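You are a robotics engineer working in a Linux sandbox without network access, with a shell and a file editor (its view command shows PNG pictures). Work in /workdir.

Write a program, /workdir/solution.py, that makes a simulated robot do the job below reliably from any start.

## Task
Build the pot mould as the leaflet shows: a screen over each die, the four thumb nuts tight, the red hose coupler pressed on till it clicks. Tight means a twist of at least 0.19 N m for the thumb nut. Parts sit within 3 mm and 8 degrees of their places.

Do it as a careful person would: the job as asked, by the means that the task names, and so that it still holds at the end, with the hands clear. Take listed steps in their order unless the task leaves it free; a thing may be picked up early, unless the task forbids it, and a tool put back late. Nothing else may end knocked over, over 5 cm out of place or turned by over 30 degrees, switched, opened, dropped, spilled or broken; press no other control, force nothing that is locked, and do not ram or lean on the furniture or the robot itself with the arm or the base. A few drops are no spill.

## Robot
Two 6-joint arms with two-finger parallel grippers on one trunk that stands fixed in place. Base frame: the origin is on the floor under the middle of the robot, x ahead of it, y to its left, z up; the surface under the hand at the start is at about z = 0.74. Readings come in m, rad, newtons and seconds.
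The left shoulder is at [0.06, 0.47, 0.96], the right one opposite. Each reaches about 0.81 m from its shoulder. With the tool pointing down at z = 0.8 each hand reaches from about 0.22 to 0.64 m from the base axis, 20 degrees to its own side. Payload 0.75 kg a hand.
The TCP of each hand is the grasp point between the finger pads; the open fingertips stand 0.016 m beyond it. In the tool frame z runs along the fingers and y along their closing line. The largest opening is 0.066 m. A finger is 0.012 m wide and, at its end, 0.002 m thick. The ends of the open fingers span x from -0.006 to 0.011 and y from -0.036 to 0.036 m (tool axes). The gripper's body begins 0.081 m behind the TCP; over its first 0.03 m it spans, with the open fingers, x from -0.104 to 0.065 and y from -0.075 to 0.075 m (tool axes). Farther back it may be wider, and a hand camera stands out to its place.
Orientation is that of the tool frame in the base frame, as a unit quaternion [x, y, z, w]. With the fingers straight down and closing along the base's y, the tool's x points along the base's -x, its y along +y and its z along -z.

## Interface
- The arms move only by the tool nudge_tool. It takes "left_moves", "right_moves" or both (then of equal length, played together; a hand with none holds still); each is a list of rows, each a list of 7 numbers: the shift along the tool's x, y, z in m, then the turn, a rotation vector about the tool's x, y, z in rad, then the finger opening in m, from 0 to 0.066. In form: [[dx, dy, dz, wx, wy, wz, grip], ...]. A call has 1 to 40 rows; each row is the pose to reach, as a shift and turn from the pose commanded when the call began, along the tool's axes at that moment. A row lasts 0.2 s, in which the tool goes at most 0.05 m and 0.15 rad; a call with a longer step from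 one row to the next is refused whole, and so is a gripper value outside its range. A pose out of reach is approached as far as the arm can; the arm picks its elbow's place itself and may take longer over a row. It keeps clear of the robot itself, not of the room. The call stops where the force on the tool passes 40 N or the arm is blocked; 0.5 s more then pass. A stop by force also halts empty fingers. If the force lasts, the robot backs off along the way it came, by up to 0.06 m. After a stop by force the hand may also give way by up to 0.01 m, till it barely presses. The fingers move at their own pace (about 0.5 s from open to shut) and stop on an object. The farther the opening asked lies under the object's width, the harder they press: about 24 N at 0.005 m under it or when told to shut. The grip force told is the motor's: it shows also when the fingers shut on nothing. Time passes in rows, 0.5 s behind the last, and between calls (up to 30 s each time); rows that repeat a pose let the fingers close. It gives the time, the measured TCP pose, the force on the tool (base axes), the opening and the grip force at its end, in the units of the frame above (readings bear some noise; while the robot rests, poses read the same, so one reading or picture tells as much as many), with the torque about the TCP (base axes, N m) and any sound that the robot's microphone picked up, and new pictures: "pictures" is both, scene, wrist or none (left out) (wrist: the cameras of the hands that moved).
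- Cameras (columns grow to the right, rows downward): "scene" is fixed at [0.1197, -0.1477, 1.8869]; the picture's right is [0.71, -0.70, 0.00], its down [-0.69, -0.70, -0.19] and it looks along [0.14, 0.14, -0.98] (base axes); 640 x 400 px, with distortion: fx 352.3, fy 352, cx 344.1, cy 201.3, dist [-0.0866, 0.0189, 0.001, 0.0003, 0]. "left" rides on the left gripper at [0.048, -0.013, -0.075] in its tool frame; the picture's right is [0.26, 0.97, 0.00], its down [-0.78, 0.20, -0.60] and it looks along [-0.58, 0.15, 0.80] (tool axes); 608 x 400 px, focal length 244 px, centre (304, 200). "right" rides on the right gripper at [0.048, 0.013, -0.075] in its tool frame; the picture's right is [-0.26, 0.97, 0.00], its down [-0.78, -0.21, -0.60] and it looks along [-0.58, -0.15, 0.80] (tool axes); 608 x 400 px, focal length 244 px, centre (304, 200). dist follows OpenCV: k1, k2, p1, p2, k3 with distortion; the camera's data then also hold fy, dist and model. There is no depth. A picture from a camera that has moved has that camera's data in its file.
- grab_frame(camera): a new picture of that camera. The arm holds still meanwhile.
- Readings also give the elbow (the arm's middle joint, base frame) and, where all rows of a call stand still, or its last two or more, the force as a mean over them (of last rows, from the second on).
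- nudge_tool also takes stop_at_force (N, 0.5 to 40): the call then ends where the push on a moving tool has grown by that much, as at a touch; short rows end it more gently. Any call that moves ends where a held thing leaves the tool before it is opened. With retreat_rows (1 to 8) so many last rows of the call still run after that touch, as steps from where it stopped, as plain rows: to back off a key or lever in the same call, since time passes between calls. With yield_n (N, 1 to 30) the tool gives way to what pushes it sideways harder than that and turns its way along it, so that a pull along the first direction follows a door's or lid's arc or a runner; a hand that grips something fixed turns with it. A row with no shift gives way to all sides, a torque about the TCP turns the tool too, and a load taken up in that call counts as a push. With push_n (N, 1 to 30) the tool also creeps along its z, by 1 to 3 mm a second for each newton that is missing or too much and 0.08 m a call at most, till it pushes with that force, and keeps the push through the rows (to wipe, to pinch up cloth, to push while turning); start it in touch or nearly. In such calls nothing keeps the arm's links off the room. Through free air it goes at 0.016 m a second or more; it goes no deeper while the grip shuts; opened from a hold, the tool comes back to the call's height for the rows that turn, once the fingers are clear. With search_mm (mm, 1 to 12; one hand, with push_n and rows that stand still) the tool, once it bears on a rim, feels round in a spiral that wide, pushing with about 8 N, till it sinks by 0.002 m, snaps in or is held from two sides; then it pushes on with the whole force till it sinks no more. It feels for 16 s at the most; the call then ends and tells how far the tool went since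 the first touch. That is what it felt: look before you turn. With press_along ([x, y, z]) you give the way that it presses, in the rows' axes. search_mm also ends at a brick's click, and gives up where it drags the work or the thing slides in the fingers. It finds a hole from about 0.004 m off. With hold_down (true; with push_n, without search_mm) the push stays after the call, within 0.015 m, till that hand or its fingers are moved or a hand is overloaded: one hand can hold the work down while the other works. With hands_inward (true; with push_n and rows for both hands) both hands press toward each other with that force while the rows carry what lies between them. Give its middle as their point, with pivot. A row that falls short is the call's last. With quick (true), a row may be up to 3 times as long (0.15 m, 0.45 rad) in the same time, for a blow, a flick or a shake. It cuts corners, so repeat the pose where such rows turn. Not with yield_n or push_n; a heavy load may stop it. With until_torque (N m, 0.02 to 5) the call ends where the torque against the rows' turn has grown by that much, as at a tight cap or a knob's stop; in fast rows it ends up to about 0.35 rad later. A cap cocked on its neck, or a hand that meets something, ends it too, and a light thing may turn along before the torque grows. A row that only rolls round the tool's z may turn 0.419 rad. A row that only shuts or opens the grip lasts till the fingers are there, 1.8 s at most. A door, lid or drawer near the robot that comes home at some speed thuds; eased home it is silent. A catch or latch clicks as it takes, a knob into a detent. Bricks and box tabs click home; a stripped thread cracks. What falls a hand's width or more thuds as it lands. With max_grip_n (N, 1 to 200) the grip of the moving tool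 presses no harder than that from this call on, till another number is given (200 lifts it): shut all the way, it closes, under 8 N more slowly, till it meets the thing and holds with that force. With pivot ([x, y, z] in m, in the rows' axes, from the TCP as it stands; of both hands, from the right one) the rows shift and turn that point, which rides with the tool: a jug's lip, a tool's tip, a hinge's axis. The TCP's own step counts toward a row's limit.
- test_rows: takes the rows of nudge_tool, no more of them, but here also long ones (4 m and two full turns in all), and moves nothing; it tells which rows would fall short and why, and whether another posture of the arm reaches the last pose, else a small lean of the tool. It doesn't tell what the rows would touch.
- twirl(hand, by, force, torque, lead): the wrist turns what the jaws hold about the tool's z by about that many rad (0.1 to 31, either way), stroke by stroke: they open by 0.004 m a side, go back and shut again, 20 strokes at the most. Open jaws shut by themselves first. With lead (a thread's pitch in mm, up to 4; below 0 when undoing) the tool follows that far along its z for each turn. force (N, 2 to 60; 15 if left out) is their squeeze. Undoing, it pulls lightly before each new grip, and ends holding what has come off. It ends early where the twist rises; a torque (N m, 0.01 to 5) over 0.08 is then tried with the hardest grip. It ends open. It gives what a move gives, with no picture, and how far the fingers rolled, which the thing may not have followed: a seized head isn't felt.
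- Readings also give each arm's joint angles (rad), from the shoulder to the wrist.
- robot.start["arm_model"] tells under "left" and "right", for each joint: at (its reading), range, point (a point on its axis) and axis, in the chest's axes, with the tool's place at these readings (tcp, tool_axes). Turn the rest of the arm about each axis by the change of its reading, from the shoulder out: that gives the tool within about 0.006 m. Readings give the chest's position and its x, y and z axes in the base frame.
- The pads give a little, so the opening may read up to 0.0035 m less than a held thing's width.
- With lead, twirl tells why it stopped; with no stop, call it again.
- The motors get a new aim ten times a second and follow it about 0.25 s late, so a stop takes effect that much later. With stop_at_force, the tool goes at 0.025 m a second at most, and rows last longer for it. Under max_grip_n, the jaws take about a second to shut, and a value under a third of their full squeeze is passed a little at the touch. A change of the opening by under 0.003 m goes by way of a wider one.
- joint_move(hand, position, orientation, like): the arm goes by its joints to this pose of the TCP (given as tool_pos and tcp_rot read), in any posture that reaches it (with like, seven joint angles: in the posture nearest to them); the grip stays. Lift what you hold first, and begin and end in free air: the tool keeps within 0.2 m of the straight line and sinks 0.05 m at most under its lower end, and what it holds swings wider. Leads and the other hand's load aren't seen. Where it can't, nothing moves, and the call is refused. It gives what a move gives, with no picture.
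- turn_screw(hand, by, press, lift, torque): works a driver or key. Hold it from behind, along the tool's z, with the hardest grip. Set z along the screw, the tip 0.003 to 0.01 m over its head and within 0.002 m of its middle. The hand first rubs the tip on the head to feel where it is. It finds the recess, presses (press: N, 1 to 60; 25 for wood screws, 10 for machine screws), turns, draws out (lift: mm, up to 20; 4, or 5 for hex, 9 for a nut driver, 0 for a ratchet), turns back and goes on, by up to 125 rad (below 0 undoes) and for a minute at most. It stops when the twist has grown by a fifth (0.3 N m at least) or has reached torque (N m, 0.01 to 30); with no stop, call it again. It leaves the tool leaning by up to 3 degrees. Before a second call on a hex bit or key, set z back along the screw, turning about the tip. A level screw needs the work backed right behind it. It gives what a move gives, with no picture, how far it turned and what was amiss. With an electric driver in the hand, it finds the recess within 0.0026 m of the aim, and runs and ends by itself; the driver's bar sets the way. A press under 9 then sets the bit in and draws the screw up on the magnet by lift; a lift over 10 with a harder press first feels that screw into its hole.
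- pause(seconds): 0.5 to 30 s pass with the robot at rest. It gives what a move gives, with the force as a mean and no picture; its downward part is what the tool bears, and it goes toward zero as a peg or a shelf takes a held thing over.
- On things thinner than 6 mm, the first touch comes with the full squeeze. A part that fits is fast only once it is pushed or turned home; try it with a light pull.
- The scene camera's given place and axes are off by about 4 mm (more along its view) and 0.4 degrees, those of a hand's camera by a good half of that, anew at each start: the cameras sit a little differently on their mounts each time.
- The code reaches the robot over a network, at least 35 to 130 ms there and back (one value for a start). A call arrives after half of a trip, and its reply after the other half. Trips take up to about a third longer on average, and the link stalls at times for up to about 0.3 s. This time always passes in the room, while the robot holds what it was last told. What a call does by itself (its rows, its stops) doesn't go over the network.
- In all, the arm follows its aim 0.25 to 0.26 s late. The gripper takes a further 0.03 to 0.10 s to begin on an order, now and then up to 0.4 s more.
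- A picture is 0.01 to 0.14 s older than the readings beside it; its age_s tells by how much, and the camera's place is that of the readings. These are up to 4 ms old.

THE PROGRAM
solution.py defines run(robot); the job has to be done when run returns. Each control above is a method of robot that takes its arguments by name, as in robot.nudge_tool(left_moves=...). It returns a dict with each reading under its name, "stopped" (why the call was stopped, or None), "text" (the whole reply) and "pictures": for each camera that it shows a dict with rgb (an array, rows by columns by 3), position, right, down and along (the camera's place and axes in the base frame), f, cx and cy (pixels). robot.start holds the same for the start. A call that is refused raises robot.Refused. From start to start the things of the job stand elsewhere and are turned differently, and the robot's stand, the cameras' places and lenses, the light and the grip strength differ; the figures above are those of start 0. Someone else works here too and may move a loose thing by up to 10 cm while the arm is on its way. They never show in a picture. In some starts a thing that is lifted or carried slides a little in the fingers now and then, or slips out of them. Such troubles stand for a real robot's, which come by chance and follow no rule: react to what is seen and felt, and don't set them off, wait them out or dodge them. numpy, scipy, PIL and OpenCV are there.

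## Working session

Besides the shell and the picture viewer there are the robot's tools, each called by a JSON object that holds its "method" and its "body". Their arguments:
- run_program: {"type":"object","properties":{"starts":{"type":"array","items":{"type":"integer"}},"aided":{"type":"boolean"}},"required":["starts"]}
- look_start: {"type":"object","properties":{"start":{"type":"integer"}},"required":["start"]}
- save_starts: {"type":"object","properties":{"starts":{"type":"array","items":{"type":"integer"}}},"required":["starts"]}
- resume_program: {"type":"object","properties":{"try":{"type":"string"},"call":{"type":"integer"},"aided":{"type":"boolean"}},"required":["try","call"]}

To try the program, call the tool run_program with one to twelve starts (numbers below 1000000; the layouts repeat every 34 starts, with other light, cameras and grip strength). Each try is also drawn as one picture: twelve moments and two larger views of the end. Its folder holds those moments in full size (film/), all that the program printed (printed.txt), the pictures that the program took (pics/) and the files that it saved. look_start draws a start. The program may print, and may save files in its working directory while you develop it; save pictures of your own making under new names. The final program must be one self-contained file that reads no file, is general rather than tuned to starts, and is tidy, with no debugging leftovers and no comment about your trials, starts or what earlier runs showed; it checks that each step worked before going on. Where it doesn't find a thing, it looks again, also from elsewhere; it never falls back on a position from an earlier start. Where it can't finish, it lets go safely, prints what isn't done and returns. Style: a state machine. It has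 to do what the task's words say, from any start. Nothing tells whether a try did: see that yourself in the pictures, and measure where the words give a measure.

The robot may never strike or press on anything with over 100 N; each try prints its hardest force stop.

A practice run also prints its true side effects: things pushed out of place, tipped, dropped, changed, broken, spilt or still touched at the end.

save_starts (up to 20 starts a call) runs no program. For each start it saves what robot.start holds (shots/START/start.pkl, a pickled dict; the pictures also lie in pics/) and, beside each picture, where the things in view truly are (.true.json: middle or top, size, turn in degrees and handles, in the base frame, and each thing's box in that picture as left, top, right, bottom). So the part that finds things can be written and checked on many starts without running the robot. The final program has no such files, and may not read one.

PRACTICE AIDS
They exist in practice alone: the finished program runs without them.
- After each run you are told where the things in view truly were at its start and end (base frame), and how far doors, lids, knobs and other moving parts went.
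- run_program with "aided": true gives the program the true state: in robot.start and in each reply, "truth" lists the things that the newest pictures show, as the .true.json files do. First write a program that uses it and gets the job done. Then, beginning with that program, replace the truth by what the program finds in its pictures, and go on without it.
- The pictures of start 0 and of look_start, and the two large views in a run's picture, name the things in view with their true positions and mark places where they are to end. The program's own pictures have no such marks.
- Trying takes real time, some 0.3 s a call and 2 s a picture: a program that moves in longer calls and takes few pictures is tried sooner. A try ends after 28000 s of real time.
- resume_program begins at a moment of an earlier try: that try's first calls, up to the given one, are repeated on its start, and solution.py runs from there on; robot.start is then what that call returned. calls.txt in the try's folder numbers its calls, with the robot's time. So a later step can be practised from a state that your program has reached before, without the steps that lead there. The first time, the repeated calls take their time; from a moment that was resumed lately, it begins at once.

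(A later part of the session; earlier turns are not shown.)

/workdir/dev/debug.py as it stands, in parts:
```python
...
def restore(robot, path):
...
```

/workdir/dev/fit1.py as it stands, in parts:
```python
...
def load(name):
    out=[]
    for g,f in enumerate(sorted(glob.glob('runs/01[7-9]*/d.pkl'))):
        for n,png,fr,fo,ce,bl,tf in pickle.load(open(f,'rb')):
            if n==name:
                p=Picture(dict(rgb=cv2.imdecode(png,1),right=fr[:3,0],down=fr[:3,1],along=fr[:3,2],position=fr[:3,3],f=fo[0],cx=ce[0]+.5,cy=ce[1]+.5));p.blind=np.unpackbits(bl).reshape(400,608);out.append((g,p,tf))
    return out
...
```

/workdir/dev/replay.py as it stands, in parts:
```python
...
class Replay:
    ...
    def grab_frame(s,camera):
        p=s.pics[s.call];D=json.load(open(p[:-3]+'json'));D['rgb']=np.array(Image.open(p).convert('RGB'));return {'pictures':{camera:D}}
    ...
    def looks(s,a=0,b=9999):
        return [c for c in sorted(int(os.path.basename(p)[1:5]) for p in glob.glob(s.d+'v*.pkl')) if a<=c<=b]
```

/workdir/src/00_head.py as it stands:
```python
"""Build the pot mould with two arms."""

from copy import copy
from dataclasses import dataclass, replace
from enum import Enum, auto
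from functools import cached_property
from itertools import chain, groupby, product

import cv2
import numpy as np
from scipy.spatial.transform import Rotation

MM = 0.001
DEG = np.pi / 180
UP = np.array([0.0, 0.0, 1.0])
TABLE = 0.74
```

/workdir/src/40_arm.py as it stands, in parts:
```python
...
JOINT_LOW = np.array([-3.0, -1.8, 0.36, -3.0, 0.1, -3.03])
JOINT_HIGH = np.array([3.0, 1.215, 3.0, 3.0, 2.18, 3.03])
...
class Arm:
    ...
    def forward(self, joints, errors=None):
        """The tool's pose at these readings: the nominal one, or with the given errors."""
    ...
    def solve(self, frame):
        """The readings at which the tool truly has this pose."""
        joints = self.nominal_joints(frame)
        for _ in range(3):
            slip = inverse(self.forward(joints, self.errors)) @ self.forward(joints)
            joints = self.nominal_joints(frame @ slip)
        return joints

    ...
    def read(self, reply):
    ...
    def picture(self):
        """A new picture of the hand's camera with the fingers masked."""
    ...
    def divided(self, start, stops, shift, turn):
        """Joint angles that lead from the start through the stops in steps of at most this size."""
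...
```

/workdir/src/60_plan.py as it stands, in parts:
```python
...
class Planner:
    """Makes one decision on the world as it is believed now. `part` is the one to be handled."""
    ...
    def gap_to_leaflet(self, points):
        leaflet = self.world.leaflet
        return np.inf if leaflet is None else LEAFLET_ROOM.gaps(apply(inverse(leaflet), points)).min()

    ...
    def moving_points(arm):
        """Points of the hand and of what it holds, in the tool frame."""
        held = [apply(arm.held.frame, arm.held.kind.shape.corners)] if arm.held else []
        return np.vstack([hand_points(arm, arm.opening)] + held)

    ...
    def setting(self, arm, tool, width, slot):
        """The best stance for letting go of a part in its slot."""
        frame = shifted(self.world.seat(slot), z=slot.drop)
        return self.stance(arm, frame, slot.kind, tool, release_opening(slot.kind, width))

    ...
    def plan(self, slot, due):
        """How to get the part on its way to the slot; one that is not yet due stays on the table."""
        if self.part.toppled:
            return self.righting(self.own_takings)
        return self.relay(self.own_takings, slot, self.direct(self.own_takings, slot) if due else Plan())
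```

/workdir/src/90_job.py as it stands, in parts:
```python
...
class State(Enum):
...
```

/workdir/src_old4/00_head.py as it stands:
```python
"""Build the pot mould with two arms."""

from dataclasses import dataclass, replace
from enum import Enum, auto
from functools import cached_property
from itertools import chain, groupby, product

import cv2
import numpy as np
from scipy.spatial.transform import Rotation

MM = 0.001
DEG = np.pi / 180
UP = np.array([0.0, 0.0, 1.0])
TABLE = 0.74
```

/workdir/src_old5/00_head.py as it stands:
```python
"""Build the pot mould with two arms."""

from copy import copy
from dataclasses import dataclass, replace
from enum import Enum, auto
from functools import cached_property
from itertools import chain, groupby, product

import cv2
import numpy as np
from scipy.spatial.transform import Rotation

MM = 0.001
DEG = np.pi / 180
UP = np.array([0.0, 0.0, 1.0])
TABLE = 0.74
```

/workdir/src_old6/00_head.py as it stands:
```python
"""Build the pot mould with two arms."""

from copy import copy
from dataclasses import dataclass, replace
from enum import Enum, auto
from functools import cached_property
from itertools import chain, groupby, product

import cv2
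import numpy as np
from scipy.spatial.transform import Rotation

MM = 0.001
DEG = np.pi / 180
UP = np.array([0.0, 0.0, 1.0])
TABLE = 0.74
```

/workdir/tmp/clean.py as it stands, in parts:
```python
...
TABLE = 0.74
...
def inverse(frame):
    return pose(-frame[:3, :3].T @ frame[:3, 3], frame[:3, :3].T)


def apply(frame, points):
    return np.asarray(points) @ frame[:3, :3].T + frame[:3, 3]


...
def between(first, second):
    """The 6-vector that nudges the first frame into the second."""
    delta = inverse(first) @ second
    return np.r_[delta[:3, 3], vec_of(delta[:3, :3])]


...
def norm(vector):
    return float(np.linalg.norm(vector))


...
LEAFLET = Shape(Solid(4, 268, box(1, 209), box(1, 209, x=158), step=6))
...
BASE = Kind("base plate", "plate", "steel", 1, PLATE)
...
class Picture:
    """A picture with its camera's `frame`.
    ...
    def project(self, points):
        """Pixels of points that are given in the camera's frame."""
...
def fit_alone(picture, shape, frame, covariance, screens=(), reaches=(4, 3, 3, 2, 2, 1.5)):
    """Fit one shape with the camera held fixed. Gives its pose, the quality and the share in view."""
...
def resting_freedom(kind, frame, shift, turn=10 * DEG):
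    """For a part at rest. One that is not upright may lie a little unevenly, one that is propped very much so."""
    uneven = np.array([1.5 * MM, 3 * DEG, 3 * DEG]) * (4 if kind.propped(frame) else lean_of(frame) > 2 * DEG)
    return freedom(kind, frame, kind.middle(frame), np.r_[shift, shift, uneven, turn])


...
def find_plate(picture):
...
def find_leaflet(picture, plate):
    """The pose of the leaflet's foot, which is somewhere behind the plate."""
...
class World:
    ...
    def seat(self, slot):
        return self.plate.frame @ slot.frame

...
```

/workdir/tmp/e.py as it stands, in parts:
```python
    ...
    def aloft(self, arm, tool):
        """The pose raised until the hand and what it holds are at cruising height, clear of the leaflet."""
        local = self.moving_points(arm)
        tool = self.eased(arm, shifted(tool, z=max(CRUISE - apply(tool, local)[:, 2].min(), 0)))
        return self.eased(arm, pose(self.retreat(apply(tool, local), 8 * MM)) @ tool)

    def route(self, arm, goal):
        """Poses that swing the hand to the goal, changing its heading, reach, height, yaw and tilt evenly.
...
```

```bash
cd /workdir && sed -i -E "s/(sub|cut)\('([0-9]+_[a-z]+)'/\1('src\/\2.py'/" tmp/e.py && PYTHONPATH=dev python3 tmp/e.py && grep -n "eased\|aloft" src/*.py dev/*.py | cut -c1-160; cat src/50_world.py
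```

```text
src/60_plan.py:218:    def eased(arm, tool):
src/60_plan.py:230:    def aloft(self, arm, tool):
src/60_plan.py:233:        tool = self.eased(arm, shifted(tool, z=max(CRUISE - apply(tool, local)[:, 2].min(), 0)))
src/60_plan.py:234:        return self.eased(arm, pose(self.retreat(apply(tool, local), 8 * MM)) @ tool)
src/60_plan.py:250:            return self.eased(arm, shifted(tool, *shift[:2]))
src/60_plan.py:260:                stops.append(self.eased(arm, pose(retreat) @ tools[index]))
src/90_job.py:76:        goal = Planner(self.world).aloft(arm, arm.tool)
src/90_job.py:89:        arm.go(*planner.route(arm, planner.aloft(arm, tool)), pace=0.7 if arm.held else 1.0)
dev/exp11.py:11:                    R = p.route(arm, p.aloft(arm, s.world.seat(s.slot) @ tool))
dev/exp12.py:13:                    R = p.route(arm, p.aloft(arm, s.world.seat(s.slot) @ tool))
# ---------------------------------------------------------------------------------------------
# What is believed about the cameras, the arms and the things
# ---------------------------------------------------------------------------------------------

NEAR = 0.27         # from how far a hand's camera tells the kinds apart for sure
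CONVINCING = 0.66   # a fit so good that no freer one is tried


def least_merit(family):
    """How well a part must fit to count as found. Steel stands out little from the table."""
    return 0.43 if family in ("screen", "coupler") else 0.5


class Belief:
    """The joint covariance of everything that is estimated; each owner keeps its own mean."""

    def __init__(self):
        self.covariance = np.zeros((0, 0))

    def add(self, spread):
        block = np.arange(len(spread)) + len(self.covariance)
        self.covariance = np.pad(self.covariance, (0, len(spread)))
        self.loosen(block, np.diag(np.square(spread)))
        return block

    def loosen(self, block, covariance):
        self.covariance[np.ix_(block, block)] += covariance

    def reset(self, block, covariance):
        self.covariance[block] = self.covariance[:, block] = 0
        self.loosen(block, covariance)


class SceneCamera:
    def __init__(self, robot, belief):
        self.robot = robot
        self.given = Picture(robot.start["pictures"]["scene"]).frame
        self.block = belief.add([4 * MM, 4 * MM, 8 * MM] + [0.35 * DEG] * 3)
        self.errors = np.zeros(6)
        self.held = None

    def camera_frame(self, errors):
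        return nudged(self.given, errors)

    def picture(self):
        picture = Picture(self.robot.grab_frame(camera="scene")["pictures"]["scene"])
        picture.frame = self.camera_frame(self.errors)
        return picture


class Thing:
    """A part. Its `frame` is in the base frame, or in the tool's while an arm holds it."""

    def __init__(self, kind, frame, block):
        self.kind, self.frame, self.block = kind, frame, block
        self.sure = False                   # has its kind been checked from near by?
        self.lead = 0.0                     # by how much that kind has fitted better than the other
        self.strayed = False                # may it have fallen?
        self.slot = None
        self.quality = self.share = 0.0     # in the last picture
        self.unseen = 0                     # pictures since it last showed well
        self.failures = 0

    @property
    def place(self):
        return self.frame[:3, 3]

    @property
    def middle(self):
        return self.kind.middle(self.frame)

    @property
    def propped(self):
        return self.kind.propped(self.frame)

    @property
    def toppled(self):
        return self.kind.toppled(self.frame)


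class World:
    """Tracks the things and calibrates arms and cameras on them, with one Kalman filter."""

    def __init__(self, robot):
        self.belief = Belief()
        self.arms = [Arm(robot, side, self.belief) for side in ("left", "right")]
        self.scene = SceneCamera(robot, self.belief)
        self.things = []
        self.plate = self.leaflet = self.rim = self.table = None
        self.traces = {}        # for each family, where a part of it was last lost
        self.misgrasps = []     # the tool's poses at which taking a part has failed

    def add(self, sighting):
        thing = Thing(sighting.kind, sighting.frame, self.belief.add(np.zeros(6)))
        thing.strayed = thing.kind.family in self.traces
        thing.lead = 0.05 * thing.toppled
        self.things.append(thing)
        self.put(thing, sighting.frame, resting_freedom(thing.kind, sighting.frame, 20 * MM))
        return thing

    def put(self, thing, frame, covariance):
        thing.frame = frame
        self.belief.reset(thing.block, covariance)

    def standing(self):
        return [thing for thing in self.things if all(thing is not arm.held for arm in self.arms)]

    def loose(self):
        return [thing for thing in self.standing() if thing is not self.plate and not thing.slot]

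    def seat(self, slot):
        return self.plate.frame @ slot.frame

    def mark_table(self):
        """Take the area that the things span as known to be table."""
        feet = np.vstack([apply(thing.frame, thing.kind.shape.corners)[:, :2] for thing in self.standing()])
        self.rim = cv2.convexHull(np.float32(feet))
        spots = np.insert(WORK_AREA[::5, ::5].reshape(-1, 2), 2, TABLE, axis=1)
        self.table = [spot for spot in spots if self.bears([spot])]

    def bears(self, points):
        return all(cv2.pointPolygonTest(self.rim, (float(x), float(y)), False) > 0 for x, y, _ in points)

    @staticmethod
    def relative(camera, picture, thing):
        return inverse(camera.mount if thing is camera.held else picture.frame) @ thing.frame

    def in_view(self, camera, picture):
        """The things that may show in the picture, with their poses in the camera's frame."""
        found = {}
        for thing in self.standing():
            relative = self.relative(camera, picture, thing)
            corners = apply(relative, thing.kind.shape.corners)
            pixels = picture.project(corners[corners[:, 2] > 0.01])
            if ((pixels > 0) & (pixels < picture.size)).all(1).any():
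                found[thing] = relative
        if camera.held:
            found[camera.held] = self.relative(camera, picture, camera.held)
        return found

    @staticmethod
    def screens(view, thing=None):
        """The shapes in view that may hide the thing, or all of them."""
        def overlaps(other):
            a, b = view[thing][:3, 3], view[other][:3, 3]
            widths = sum(1.3 * np.hypot(t.kind.radius, t.kind.height) / norm(view[t][:3, 3]) for t in (thing, other))
            return norm(a / norm(a) - b / norm(b)) < widths
        return [(other.kind.shape, relative) for other, relative in view.items()
                if other is not thing and (thing is None or overlaps(other))]

    def contours(self, camera, picture):
        view = self.in_view(camera, picture)
        farthest = np.inf if camera is self.scene else 0.5
        found = {}
        for thing, relative in view.items():
            if norm(relative[:3, 3]) < farthest:
                contour = Contour(picture, thing.kind.shape, relative, self.screens(view, thing))
                if contour.amount > 6:
                    found[thing] = contour
        return found

    def turned_onto_edges(self, camera, picture, reach):
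        """Camera poses, turned by up to `reach`, at which the contours lie best on edges."""
        contours = self.contours(camera, picture)
        shifts = np.float32(level_grid(reach * picture.focal[0], 2)[:, :2])
        side = round(len(shifts) ** 0.5)
        found = []
        for roll in level_grid(reach, 1.2 * DEG)[:, 0][:2 * int(np.ceil(reach / (1.2 * DEG))) + 1]:
            frame, total = picture.frame @ pose(rot=rot_z(roll)), np.zeros(len(shifts))
            for thing, contour in contours.items():
                if thing is not camera.held:
                    pixels = np.float32(picture.project(apply(inverse(frame) @ thing.frame, contour.points)))
                    flat = np.float32((pixels - picture.centre) / picture.focal)
                    moved = pixels[:, None] + shifts + flat[:, None] * (flat @ shifts.T)[..., None]
                    total += contour.scores(moved) * contour.amount
            total = cv2.GaussianBlur(total.reshape(side, side), (0, 0), 1).ravel()
            right, down = shifts[total.argmax()] / picture.focal
            found.append((total.max(), frame @ pose(rot=rot_of((down, -right, 0)))))
        return [frame for _, frame in sorted(found, key=lambda entry: -entry[0])[:3]]

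    def camera_rates(self, camera):
        """How the camera's pose changes with each entry of the belief."""
        frame = camera.camera_frame(camera.errors)
        rates = np.zeros((6, len(self.belief.covariance)))
        for index, unit in zip(camera.block, np.eye(len(camera.block))):
            rates[:, index] = between(frame, camera.camera_frame(camera.errors + 1e-5 * unit)) / 1e-5
        return rates

    def turn_doubt(self, camera):
        """How far the camera may be turned from its believed pose, seen from the plate."""
        frame = camera.camera_frame(camera.errors)
        rates = self.camera_rates(camera)[3:]
        rates[:, self.plate.block[3:]] -= frame[:3, :3].T @ self.plate.frame[:3, :3]
        return np.sqrt(np.linalg.eigvalsh(rates @ self.belief.covariance @ rates.T)[-1])

    def update(self, camera, picture):
        """Fit all that is believed to the picture."""
        for thing in self.things:
            thing.quality = thing.share = 0.0
            thing.unseen += 1
        frame = picture.frame = camera.camera_frame(camera.errors)
        covariance, rates, doubt = self.belief.covariance, self.camera_rates(camera), self.turn_doubt(camera)
        starts = [frame]
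        if doubt > 0.6 * DEG and camera is not self.scene:
            starts += self.turned_onto_edges(camera, picture, min(3 * doubt, 10 * DEG))
        gain = covariance @ rates.T @ np.linalg.inv(rates @ covariance @ rates.T)
        fits = [Fit(self, camera, picture, rates, gain @ between(frame, start)) for start in starts]
        max(fits, key=lambda fit: fit.merit).commit()

    def screens_of(self, camera, picture, thing):
        return self.screens({**self.in_view(camera, picture), thing: self.relative(camera, picture, thing)}, thing)

    def seek_held(self, arm, picture):
        """Find the held part in the picture, also if it has slid, swung or twisted in the fingers."""
        thing, tool = arm.held, picture.frame @ inverse(arm.mount)
        shape, covariance = thing.kind.shape, held_freedom(thing.kind, thing.frame)
        frame, quality, _ = fit_alone(picture, shape, tool @ thing.frame, covariance)
        starts = [tool @ turned(thing.frame, PINCH, rot_y(swing * DEG))
                  for swing in range(-24, 25, 3 if thing.kind.family == "bar" else 8)]
        if thing.kind.folds == 4 and abs(thing.frame[1, :2]).min() > 0.1:
            starts += [tool @ thing.frame @ pose(rot=rot_z(twist * DEG)) for twist in range(-45, 45, 3)]
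        offsets = level_grid(10 * MM, 1 * MM)[:, (0, 2, 1)] @ tool[:3, :3].T
        fits = [fit_alone(picture, shape, start, held_freedom(thing.kind, inverse(tool) @ start))
                for start in sweep(picture, shape, starts, offsets, keep=3)]
        frame, best, _ = max(fits + [(frame, quality + 0.08, 1)], key=lambda fit: fit[1])
        moved = between(tool @ thing.frame, frame)
        log("  held", thing.kind.name, "%.2f" % quality, ["%.2f" % f[1] for f in fits], moved * 1e3)
        if best <= Fit.GOOD:
            return False
        if best > quality + 0.08 or norm(moved[:3]) > 1.5 * MM:
            self.put(thing, inverse(tool) @ frame, held_freedom(thing.kind, inverse(tool) @ frame))
        else:
            self.belief.loosen(thing.block, covariance / 16)
        return True

    def gaps(self, points, but=None):
        """How far each point is, at least, from the things that stand about."""
        gaps = np.full(len(points), 0.03)
        for thing in self.standing():
            near = np.hypot(*(points - thing.middle).T[:2]) < thing.kind.radius + 0.04
            if thing is not but and near.any():
                gaps[near] = np.minimum(gaps[near], thing.kind.shape.gaps(apply(inverse(thing.frame), points[near])))
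        return gaps

    def proppings(self, picture, kind, frame, thing):
        """The poses, along the line of sight through `frame`, in which a part comes to touch another thing."""
        if kind.family == "bar":
            return bar_poses(picture, kind, kind.middle(frame))
        middle, rots = kind.middle(frame), np.array(kind.tumbles())
        sight = (middle - picture.frame[:3, 3]) / norm(middle - picture.frame[:3, 3])
        outline = kind.shape.samples[::len(kind.shape.samples) // 90, :3] - kind.height / 2 * UP
        points, middles = outline @ rots.transpose(0, 2, 1), np.tile(middle - 0.08 * sight, (len(rots), 1))
        for _ in range(8):
            placed = points + middles[:, None]
            gaps = self.gaps(placed.reshape(-1, 3), thing).reshape(len(rots), -1).min(1)
            middles += np.outer(np.minimum(gaps, placed[..., 2].min(1) - TABLE), sight)
        return [pose(middle, rot) @ pose(-kind.height / 2 * UP)
                for middle, rot, gap in zip(middles, rots, gaps) if gap < 15 * MM]

    def likelihood(self, kind, frame, thing):
        """How readily a part is believed to be of this kind and to lie so. A freer fit has to be a better one."""
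        others = [other for other in self.things if other.kind is kind and other is not thing]
        count = COUNTS[kind.family] / len(kinds_of(kind.family))
        if sum(other.slot is not None for other in others) >= count:
            return 0.0
        credit = 0.9 if sum(other.sure for other in others) >= count else 1.0
        if not kind.propped(frame):
            return credit * (0.92 if kind.toppled(frame) else 1.0)
        points = apply(frame, kind.shape.samples[::3, :3])
        touches = abs(self.gaps(points, thing).min()) < 6 * MM and points[:, 2].min() > TABLE - 6 * MM
        return credit * (0.85 if touches else 0.6)

    def matches(self, picture, kind, starts, offsets, screens, least_share, thing=None):
        """The sightings that come of fitting a part from the best in each stretch of these poses."""
        stretches = np.array_split(starts, 1 if kind.family == "bar" else min(1 + len(starts) // 12, 5))
        starts = [frame for stretch in stretches for frame in sweep(picture, kind.shape, stretch, offsets, screens, 2)]
        for frame in with_lookalikes(kind, starts):
            for reaches in [(8, 6, 5, 5, 4, 4)] * int(kind.propped(frame)) + [(4, 3, 3, 2, 2, 1.5)]:
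                frame, quality, share = fit_alone(
                    picture, kind.shape, frame, resting_freedom(kind, frame, 8 * MM), screens, reaches)
            yield Sighting(kind, frame, quality * min(share / least_share, 1) * self.likelihood(kind, frame, thing))

    def seek_standing(self, camera, picture, thing):
        """Find a loose part in the picture round its believed pose, and tell round from square.

        One that is hidden from here counts as found if it was seen a moment ago.
        """
        def attempt(kind, starts):
            for fit in self.matches(picture, kind, starts, offsets, screens, 0.3, thing):
                fit.merit -= thing.lead * (kind is not thing.kind)
                fits[kind] = likeliest([fits[kind], fit])
        screens, offsets = self.screens_of(camera, picture, thing), level_grid(15 * MM, 1.25 * MM)
        if Contour(picture, thing.kind.shape, self.relative(camera, picture, thing), screens).share < 0.3:
            return thing.unseen < 3
        fits = {kind: Sighting(kind, thing.frame, 0.0) for kind in kinds_of(thing.kind.family)}
        for kind in fits:
            yaws = range(-4, 5) if kind.folds == 2 else range(-45, 45, 9) if kind.folds else [0]
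            attempt(kind, [turned(thing.frame, thing.middle, rot_z(yaw * DEG)) for yaw in yaws])
            if thing.toppled or thing.propped or thing.strayed and not thing.sure:
                attempt(kind, kind.rests(np.r_[thing.middle[:2], TABLE], toppled=True))
        if (thing.strayed or thing.propped) and likeliest(fits.values()).merit < CONVINCING:
            offsets = level_grid(14 * MM, 2 * MM)
            for kind in fits:
                attempt(kind, self.proppings(picture, kind, thing.frame, thing))
        best = likeliest(fits.values())
        log("  seek", thing.kind.name, ["%s%.0f %.2f" % (f.kind.name[0], lean_of(f.frame) / DEG, f.merit) for f in fits.values()], (best.kind.middle(best.frame) - thing.middle) * 1e3, "PROPPED" * int(best.kind.propped(best.frame)))
        if best.merit < least_merit(best.kind.family):
            return False
        thing.kind, thing.sure = best.kind, norm(thing.place - picture.frame[:3, 3]) < NEAR
        thing.lead = min(best.merit - min(fit.merit for fit in fits.values()), 0.08)
        self.put(thing, best.frame, resting_freedom(best.kind, best.frame, 8 * MM))
        return True

    def lacking(self):
        """The families of which not all parts are known."""
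        return [family for family, count in COUNTS.items()
                if sum(thing.kind.family == family for thing in self.things) < count]

    def forget(self, thing, place):
        """Give up a part that is not where it was believed to be; `place` is where to look first."""
        log("FORGET", thing.kind.name, place)
        self.things.remove(thing)
        self.traces[thing.kind.family] = place

    def review(self, camera, picture):
        """Check the loose parts nearby whose kind is not sure or that did not show. True if any was found."""
        found = False
        for thing in self.loose():
            poor = thing.quality < Fit.GOOD
            near = norm(thing.place - picture.frame[:3, 3]) < NEAR + 0.08 * poor
            if near and thing.share > 0.6 and (poor or not thing.sure):
                if self.seek_standing(camera, picture, thing):
                    found = True
                elif thing.quality < 0.3:
                    self.forget(thing, thing.middle)
        return found

    @staticmethod
    def unexplained(picture, view, family, anywhere):
        """The picture with the known things marked; if the family may lie `anywhere`, of slabs only the edges."""
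        marked = copy(picture)
        marked.blind, marked.known, marked.slabs = picture.blind.copy(), picture.known.copy(), picture.slabs.copy()
        for thing, relative in view.items():
            broad = anywhere and thing.kind.family != family and (thing.kind.radius > 0.1 or family == "bar")
            for solid in thing.kind.shape.solids:
                mask = marked.slabs if broad and (solid.radius > 30 * MM or family == "bar") else marked.known
                picture.cover(mask, apply(relative, solid.corners), rim=1)
            if broad and family == "screen":
                edges = Contour(picture, thing.kind.shape, relative, most=2000).points
                for pixel in picture.project(apply(relative, edges)).round().astype(int):
                    cv2.circle(marked.blind, pixel.tolist(), 3, 1, -1)
        return marked

    def identify(self, picture, family, place, screens, anywhere):
        """The part of the family that best explains the picture near a place on the table."""
        def attempt(kind, starts, offsets, screens):
            return [replace(fit, merit=fit.merit * colour_merit(picture, kind, fit.frame))
                    for fit in self.matches(picture, kind, starts, offsets, screens, 0.6)]
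        pixel = norm(place - picture.frame[:3, 3]) / picture.focal[0]
        near = level_grid(16 * MM, min(3 * pixel, 2 * MM)), screens
        wide = (level_grid(0.1, 4 * MM), []) if family == "bar" else near
        fits = [fit for kind in kinds_of(family)
                for fit in attempt(kind, kind.rests(place, toppled=family in self.traces), *wide)]
        if anywhere and likeliest(fits).merit < CONVINCING:
            fits += [fit for kind in kinds_of(family)
                     for fit in attempt(kind, self.proppings(picture, kind, pose(place), None), *near)]
        return likeliest(fits)

    def sightings(self, camera, picture, family, anywhere):
        """What may be parts of the family, the likeliest first: on the table or, `anywhere`, on other things too."""
        view = self.in_view(camera, picture)
        picture = self.unexplained(picture, view, family, anywhere)
        found = []
        for spot in colour_spots(picture, family)[:5 if family in self.traces else None]:
            distance = norm(spot - picture.frame[:3, 3])
            if camera is self.scene or distance < 0.5:
                found.append(self.identify(picture, family, spot, self.screens(view),
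                                           anywhere and (distance < 0.35 or family == "bar")))
        return sorted((sighting for sighting in found if sighting.merit), key=lambda sighting: -sighting.merit)

    def discover(self, camera, picture, anywhere):
        """Add the missing parts that the picture shows. True if there are any."""
        count = len(self.things)
        for family in self.lacking():
            spacing = 0.05 if family == "bar" else 0.022
            for sighting in self.sightings(camera, picture, family, anywhere and family in self.traces):
                least = 0.36 if camera is self.scene else least_merit(family)
                least += 0.05 * sighting.kind.propped(sighting.frame)
                apart = all(norm(sighting.kind.middle(sighting.frame) - thing.middle) > spacing
                            for thing in self.standing() if family != "bar" or thing.kind.family == "bar")
                log("sighted", sighting.kind.name, fmt(sighting.frame), "%.2f" % sighting.merit) if sighting.merit > 0.25 else None
                if sighting.merit > least and apart and family in self.lacking():
                    self.add(sighting)
        return len(self.things) > count

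    def look(self, camera, thing=None, anywhere=False):
        """Take a picture and learn from it. With a thing: search for it, and tell if it was found."""
        picture = camera.picture()
        found = thing is not None and (self.seek_held(camera, picture) if thing is camera.held
                                       else self.seek_standing(camera, picture, thing))
        if thing in self.loose() and not found:
            self.forget(thing, thing.middle)
        self.update(camera, picture)
        if camera is self.scene or self.turn_doubt(camera) < 0.3 * DEG:
            reviewed = camera is not self.scene and self.review(camera, picture)
            if self.discover(camera, picture, anywhere) or reviewed:
                self.update(camera, picture)
        record(self, camera, picture)
        return found and thing in self.things


class Fit:
    """One attempt to explain a picture by a change of all that the world believes."""

    GOOD = 0.4

    def __init__(self, world, camera, picture, camera_rates, change):
        self.world, self.camera, self.picture, self.change = world, camera, picture, change
        picture.frame = self.camera_frame()
        self.contours = world.contours(camera, picture)
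        self.rates = {}
        for thing in self.contours:
            rates = -adjoint(inverse(thing.frame) @ picture.frame) @ camera_rates * (thing is not camera.held)
            rates[:, thing.block] = np.eye(6)
            self.rates[thing] = rates
        self.used = list(self.contours)
        for reach in (3, 2) if camera is world.scene else (8, 6, 5, 4, 3, 3, 2):
            self.step(reach)
        self.judge()
        self.used = [thing for thing in self.contours if self.qualities[thing] > self.GOOD * self.leniency(thing)]
        for reach in (2, 1.5):
            self.step(reach)
        self.judge()

    def leniency(self, thing):
        return 0.6 if thing is self.world.plate else 1.0

    def camera_frame(self):
        return self.camera.camera_frame(self.camera.errors + self.change[self.camera.block])

    def relatives(self, things):
        eye = inverse(self.camera_frame())
        return [(thing, (inverse(self.camera.mount) if thing is self.camera.held else eye)
                 @ nudged(thing.frame, self.change[thing.block])) for thing in things]

    def step(self, reach):
        covariance = self.world.belief.covariance
        self.information, pull = np.zeros_like(covariance), np.zeros(len(covariance))
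        for thing, relative in self.relatives(self.used):
            matrix, vector = self.contours[thing].equations(relative, reach)
            rates = self.rates[thing]
            bias = 0.15 * MM + 0.15 * norm(relative[:3, 3]) / self.picture.focal[0]
            sight = relative[:3, :3].T @ relative[:3, 3] / thing.kind.radius
            doubt = np.diag([bias] * 3 + [bias / thing.kind.radius] * 3) ** 2
            doubt[:3, :3] += np.outer(sight, sight) * (bias * 0.7) ** 2
            discount = rates.T @ np.linalg.inv(np.eye(6) + matrix @ doubt)
            self.information += discount @ matrix @ rates
            pull += discount @ (vector + matrix @ rates @ self.change)
        self.change = np.linalg.solve(np.eye(len(pull)) + covariance @ self.information, covariance @ pull)

    def judge(self):
        self.qualities = {thing: self.contours[thing].quality(relative)
                          for thing, relative in self.relatives(self.contours)}
        amounts = [contour.amount for contour in self.contours.values()]
        self.merit = float(np.dot(amounts, list(self.qualities.values())) / (sum(amounts) + 5))

    def commit(self):
        belief = self.world.belief
        trace(None, self.merit)
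        for thing, contour in self.contours.items():
            thing.quality, thing.share = self.qualities[thing], contour.share
            if thing.quality > self.GOOD and thing.share > 0.5:
                thing.unseen = 0
        self.picture.frame = self.camera_frame()
        for owner in (*self.world.arms, self.world.scene):
            owner.errors = owner.errors + self.change[owner.block]
        for thing in self.world.things:
            thing.frame = nudged(thing.frame, self.change[thing.block])
        after = np.linalg.solve(np.eye(len(self.change)) + belief.covariance @ self.information, belief.covariance)
        belief.covariance = (after + after.T) / 2
```

```bash
cd /workdir && cat > dev/t_route.py <<'E'
import sys
exec(open('/workdir/dev/replay.py').read())
class Rb: Refused=KeyError
for d in sorted(sum([glob.glob(f'../runs/{r}_start*/') for r in sys.argv[1:]],[])):
    out=[]
    for cp in sorted(glob.glob(d+'job*.pkl')):
        job=restore(Rb,cp);w=job.world;arm=job.arm
        if not arm.held or job.state is not State.CARRY: continue
        if w.leaflet[2,3]>.5: w.leaflet=inverse(w.plate.frame)@w.leaflet
        part=arm.held;P=Planner(w,part);slot=job.plan.slot
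        cost,tool=P.setting(arm,inverse(part.frame),arm.opening,slot)
        if cost==np.inf: continue
        t0=time.process_time()
        goal=P.aloft(arm,w.seat(slot)@tool);route=P.route(arm,goal);t0=time.process_time()-t0
        Q=[arm.solve(f) for f in route]
        rows=arm.divided(arm.joints,Q,.01,.03)
        local=P.moving_points(arm)
        pts=[apply(arm.forward(q,arm.errors),local) for q in rows]
        g=min(P.gap_to_leaflet(p) for p in pts);low=min(p[:,2].min() for p in pts)
        lim=min(np.min(np.array(Q)-JOINT_LOW),np.min(JOINT_HIGH-np.array(Q)))
        off=norm((goal-w.seat(slot)@tool)[:2,3])
        jump=np.abs(np.diff([arm.joints]+Q,axis=0)).max()
        if part.kind.family=='bar' or g<.03 or lim<0 or jump>.7: out.append('%s@%s g%d low%d lim%.2f off%d jump%.2f %.1fs'%(part.kind.family,cp[-8:-4],g*1e3,(low-TABLE)*1e3,lim,off*1e3,jump,t0))
    print(d[8:-1],*out,sep=' | ',flush=True)
E
(OMP_NUM_THREADS=1 python3 dev/t_route.py 028 > tmp/l1.txt 2>&1 &) ; OMP_NUM_THREADS=1 python3 dev/t_route.py 029 | head -20; sleep 5; cat tmp/l1.txt | head -20
```

```text
029_start222 | bar@0708 g36 low90 lim0.16 off0 jump0.66 0.1s | bar@0749 g124 low91 lim0.20 off0 jump0.15 0.0s
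029_start223 | bar@0652 g35 low92 lim0.32 off0 jump0.53 0.0s | bar@0714 g137 low93 lim0.32 off0 jump0.12 0.0s | bar@0760 g137 low92 lim0.32 off0 jump0.13 0.0s | bar@0813 g137 low91 lim0.32 off0 jump0.12 0.0s | bar@0857 g137 low92 lim0.32 off0 jump0.12 0.0s | bar@0903 g137 low93 lim0.32 off0 jump0.13 0.0s | bar@0954 g137 low94 lim0.32 off0 jump0.12 0.0s | bar@0999 g137 low92 lim0.32 off0 jump0.12 0.0s | bar@1046 g137 low92 lim0.33 off0 jump0.12 0.0s
029_start224 | bar@0601 g129 low93 lim0.15 off0 jump0.19 0.0s | bar@0641 g51 low91 lim0.17 off0 jump0.22 0.0s
029_start225 | bar@0566 g38 low91 lim0.14 off0 jump0.69 0.1s | bar@0607 g37 low92 lim0.30 off0 jump0.67 0.0s
029_start226 | bar@0597 g136 low91 lim0.29 off0 jump0.17 0.0s | bar@0639 g100 low93 lim0.46 off0 jump0.28 0.0s | bar@0682 g202 low92 lim0.41 off0 jump0.10 0.0s
029_start227 | bar@0681 g124 low92 lim0.58 off0 jump0.14 0.0s | bar@0716 g116 low87 lim0.21 off0 jump0.15 0.0s | bar@0756 g113 low93 lim0.30 off0 jump0.13 0.0s
029_start228 | bar@0603 g205 low94 lim0.49 off0 jump0.14 0.0s | bar@0640 g150 low92 lim0.50 off0 jump0.24 0.0s | bar@0678 g34 low93 lim0.66 off0 jump0.30 0.0s
029_start229 | bar@0545 g159 low93 lim0.20 off0 jump0.48 0.0s | bar@0586 g37 low92 lim0.48 off0 jump0.30 0.0s | bar@0623 g73 low91 lim0.48 off0 jump0.29 0.0s
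029_start230 | bar@0675 g102 low92 lim0.55 off0 jump0.43 0.0s | bar@0711 g129 low90 lim0.30 off0 jump0.19 0.0s | bar@0745 g49 low89 lim0.49 off0 jump0.26 0.0s | bar@0780 g104 low92 lim0.59 off0 jump0.14 0.0s
029_start231 | bar@0632 g38 low92 lim0.48 off0 jump0.30 0.0s | bar@0669 g84 low92 lim0.38 off0 jump0.26 0.0s | bar@0705 g212 low90 lim0.41 off0 jump0.29 0.0s
029_start232 | bar@0573 g134 low92 lim0.31 off0 jump0.17 0.0s | bar@0611 g113 low93 lim0.24 off0 jump0.20 0.0s
029_start233 | bar@0627 g37 low93 lim0.42 off0 jump0.67 0.1s | bar@0666 g73 low91 lim0.36 off0 jump0.22 0.0s | bar@0705 g144 low91 lim0.39 off0 jump0.27 0.0s
028_start203 | bar@0539 g80 low94 lim0.20 off0 jump0.25 0.0s | bar@0580 g75 low91 lim0.34 off0 jump0.14 0.0s
028_start204 | bar@0502 g37 low92 lim0.31 off0 jump0.33 0.0s | bar@0540 g60 low93 lim0.26 off0 jump0.23 0.0s
028_start212 | bar@0689 g46 low92 lim0.33 off0 jump0.15 0.0s | bar@0727 g137 low91 lim0.22 off0 jump0.40 0.0s | bar@0765 g98 low94 lim0.43 off0 jump0.15 0.0s
028_start213 | bar@0522 g36 low91 lim0.16 off0 jump0.56 0.1s | bar@0560 g187 low94 lim0.32 off0 jump0.16 0.0s
028_start214 | bar@0565 g58 low92 lim0.48 off0 jump0.37 0.0s | bar@0600 g45 low93 lim0.12 off0 jump0.92 0.1s | bar@0644 g57 low93 lim0.27 off0 jump0.53 0.0s | bar@0677 g136 low91 lim0.21 off0 jump0.41 0.0s
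028_start215 | bar@0563 g37 low92 lim0.17 off0 jump0.40 0.0s | bar@0599 g58 low94 lim0.26 off0 jump0.13 0.0s
028_start216 | bar@0691 g38 low90 lim0.15 off4 jump0.82 0.1s | bar@0733 g122 low95 lim0.32 off0 jump0.16 0.0s
028_start217 | bar@0699 g119 low94 lim0.30 off0 jump0.53 0.0s | bar@0740 g32 low89 lim0.19 off0 jump0.47 0.0s
028_start218 | bar@0504 g76 low93 lim0.13 off0 jump0.14 0.0s | bar@0541 g146 low93 lim0.30 off0 jump0.16 0.0s
028_start219 | bar@0522 g37 low93 lim0.18 off0 jump0.68 0.0s | bar@0559 g117 low92 lim0.47 off0 jump0.25 0.0s
028_start220 | bar@0577 g66 low93 lim0.14 off0 jump0.16 0.0s | bar@0620 g107 low90 lim0.29 off0 jump0.51 0.0s | bar@0656 g203 low93 lim0.25 off0 jump0.27 0.0s
028_start221 | bar@0719 g139 low91 lim0.32 off0 jump0.18 0.0s | bar@0757 g108 low94 lim0.22 off0 jump0.21 0.0s
```

```bash
cd /workdir && cat > dev/t_leaf3.py <<'E'
import sys
exec(open('/workdir/dev/replay.py').read())
ims=[]
for start in (222,223,225,226,227,231,233,229,230):
    R=Replay('029',start,300);w=R.w;best=[]
    for c in R.looks(45,500):
        f=glob.glob(R.d+'v%04d_*.pkl'%c)[0]
        if f[-5]=='s':continue
        V=pickle.load(open(f,'rb'))
        p=apply(inverse(V[0])@w.leaflet,LEAFLET.samples[:,:3]);u=p[:,:2]/p[:,2:]*244+(304,200)
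        ok=(p[:,2]>0)&(u[:,0]>0)&(u[:,0]<608)&(u[:,1]>0)&(u[:,1]<250)
        best.append((ok.mean(),c,V[0]))
    s,c,F=max(best,key=lambda b:b[0]);R.call=c
    pic=Picture(R.grab_frame('left')['pictures']['left']);pic.frame=F
    im=np.ascontiguousarray(pic.rgb[:,:,::-1])
    p=apply(inverse(F)@w.leaflet,LEAFLET.samples[:,:3])
    for x,y in pic.project(p[p[:,2]>.01]).round().astype(int): cv2.circle(im,(int(x),int(y)),1,(0,0,255),-1)
    fr,q,sh=fit_alone(pic,LEAFLET,w.leaflet,resting_freedom(BASE,w.leaflet,.01),[],(10,8,8,6,5,4,3,2))
    print(start,c,'%.2f'%s,'q %.2f'%q,between(w.leaflet,fr)*1e3)
    ims.append(im)
cv2.imwrite('a.png',cv2.resize(np.vstack([np.hstack(ims[i:i+3]) for i in (0,3,6)]),None,fx=.8,fy=.8,interpolation=cv2.INTER_AREA))
E
OMP_NUM_THREADS=1 python3 dev/t_leaf3.py | head -20
```

```text
222 193 0.64 q 0.50 [ 2.38 -2.72  0.    0.    0.    6.38]
223 61 0.50 q 0.40 [ 0.29 -2.61  0.    0.   -0.    3.38]
225 311 0.43 q 0.34 [15.23 -6.25 -0.    0.    0.    1.61]
226 336 0.50 q 0.27 [14.35 10.93 -0.   -0.   -0.   -6.36]
227 472 0.50 q 0.34 [ 8.66  7.01  0.   -0.   -0.    5.25]
231 385 0.59 q 0.33 [-0.82 -3.69 -0.    0.    0.   23.13]
233 484 0.45 q 0.16 [  6.31   7.12  -0.    -0.     0.   -39.64]
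229 337 0.35 q 0.74 [ 8.18  0.02 -0.   -0.   -0.    5.11]
230 212 0.46 q 0.18 [ -0.06   3.83  -0.     0.    -0.   -10.83]
```

View /workdir/tmp/a.png

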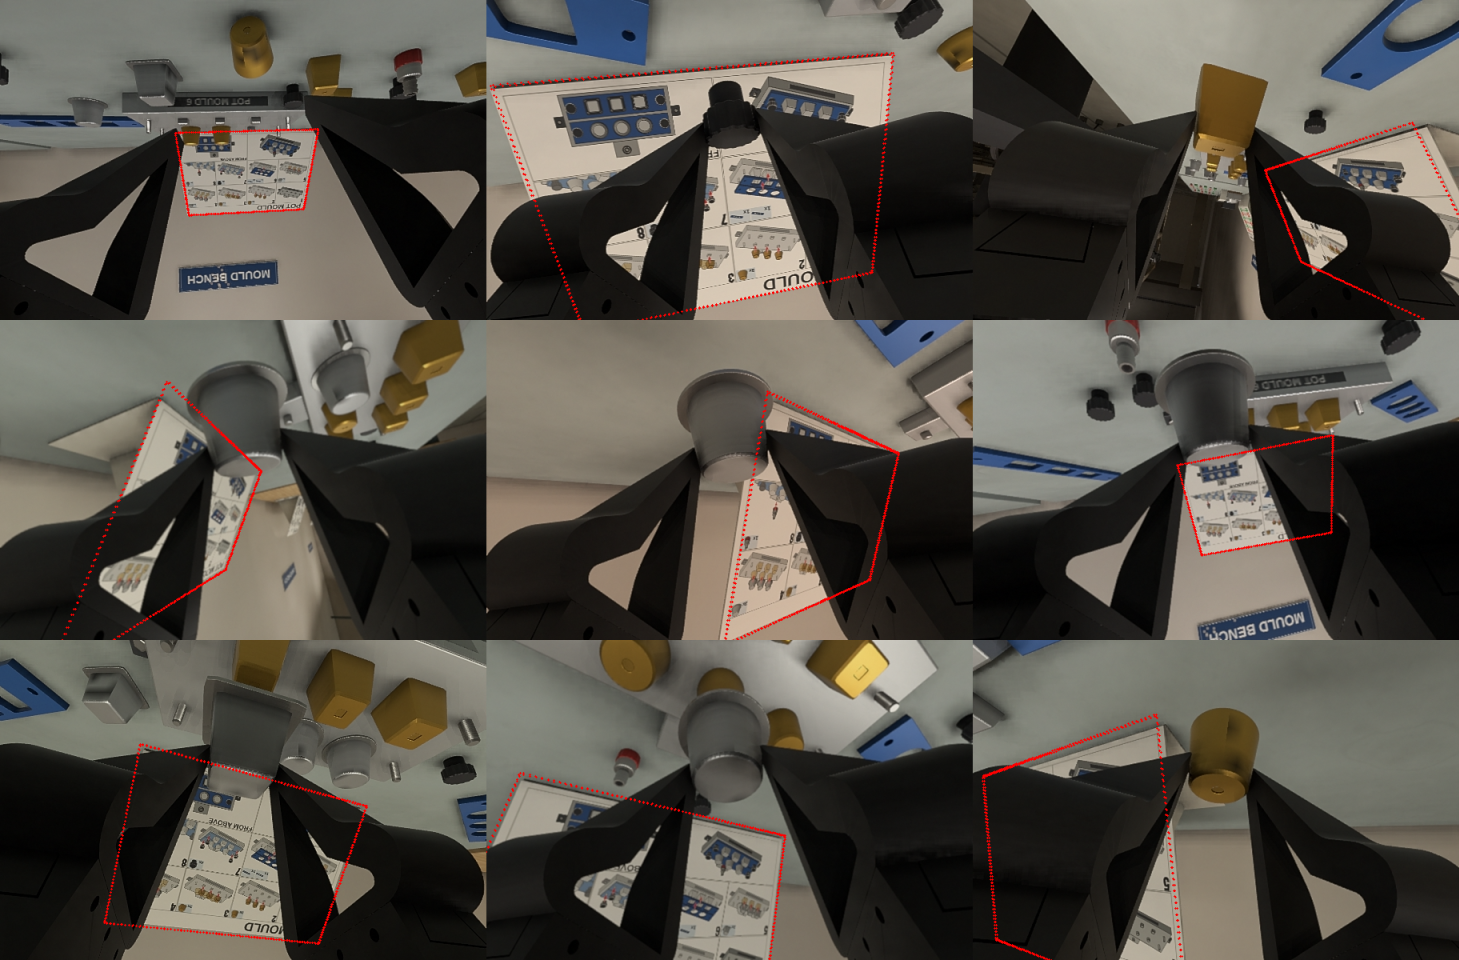

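```bash
cd /workdir && cat > dev/t_leaf3.py <<'E'
import sys
exec(open('/workdir/dev/replay.py').read())
ims=[]
for start in (222,223,225,226,227,231,233,229,230):
    R=Replay('029',start,46);w0=R.w
    sc=[c for c in sorted(R.pics) if 'scene' in R.pics[c]]
    R.call=sc[1];pic=w0.scene.picture()
    cal=find_leaflet(pic,w0.plate.frame)
    pic.frame=w0.scene.given;pl=find_plate(pic).frame;rel=find_leaflet(pic,pl)
    R=Replay('029',start,300);w=R.w;best=[]
    for c in R.looks(45,500):
        f=glob.glob(R.d+'v%04d_*.pkl'%c)[0]
        if f[-5]=='s':continue
        V=pickle.load(open(f,'rb'))
        p=apply(inverse(V[0])@w.leaflet,LEAFLET.samples[:,:3]);u=p[:,:2]/p[:,2:]*244+(304,200)
        ok=(p[:,2]>0)&(u[:,0]>0)&(u[:,0]<608)&(u[:,1]>0)&(u[:,1]<250)
        best.append((ok.mean(),c,V[0]))
    s,c,F=max(best,key=lambda b:b[0]);R.call=c
    pic=Picture(R.grab_frame('left')['pictures']['left']);pic.frame=F
    im=np.ascontiguousarray(pic.rgb[:,:,::-1])
    for L,col in ((w.plate.frame@rel,(0,0,255)),(w.plate.frame@cal,(0,200,0))):
        p=apply(inverse(F)@L,LEAFLET.samples[:,:3])
        for x,y in pic.project(p[p[:,2]>.01]).round().astype(int): cv2.circle(im,(int(x),int(y)),1,col,-1)
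    print(start,c,'old',between(w.plate.frame@cal,w.leaflet)*1e3,'rel',between(cal,rel)*1e3)
    ims.append(im)
cv2.imwrite('a.png',cv2.resize(np.vstack([np.hstack(ims[i:i+3]) for i in (0,3,6)]),None,fx=.8,fy=.8,interpolation=cv2.INTER_AREA))
E
OMP_NUM_THREADS=1 python3 dev/t_leaf3.py | head -20
```

```text
222 193 old [8.08 2.95 0.   0.   0.   4.37] rel [ 1.61  0.26  0.    0.    0.   -0.44]
223 61 old [-3.69  2.73  0.   -0.    0.   -0.99] rel [ 0.01  0.91  0.   -0.    0.   -2.73]
225 311 old [-13.76  -1.32  -0.     0.     0.    -4.82] rel [-1.9  -0.01 -0.    0.    0.    0.41]
226 336 old [-12.81 -13.5   -0.    -0.    -0.    -1.26] rel [ -2.78  -2.38  -0.    -0.    -0.   -11.54]
227 472 old [ 2.03  5.13  0.   -0.    0.    0.46] rel [ 1.05  0.25  0.   -0.    0.   -1.1 ]
231 385 old [-0.87  0.55  0.    0.   -0.   -3.42] rel [-0.19  0.74  0.    0.   -0.   -1.59]
233 484 old [-5.66 -4.14 -0.    0.    0.    9.64] rel [-1.37 -0.44 -0.    0.    0.    6.87]
229 337 old [-4.01 -0.88 -0.   -0.   -0.    3.73] rel [-0.6   0.14 -0.   -0.   -0.    1.99]
230 212 old [-3.45  2.5  -0.   -0.    0.    4.17] rel [ 0.29 -0.67 -0.   -0.    0.   -6.44]
```

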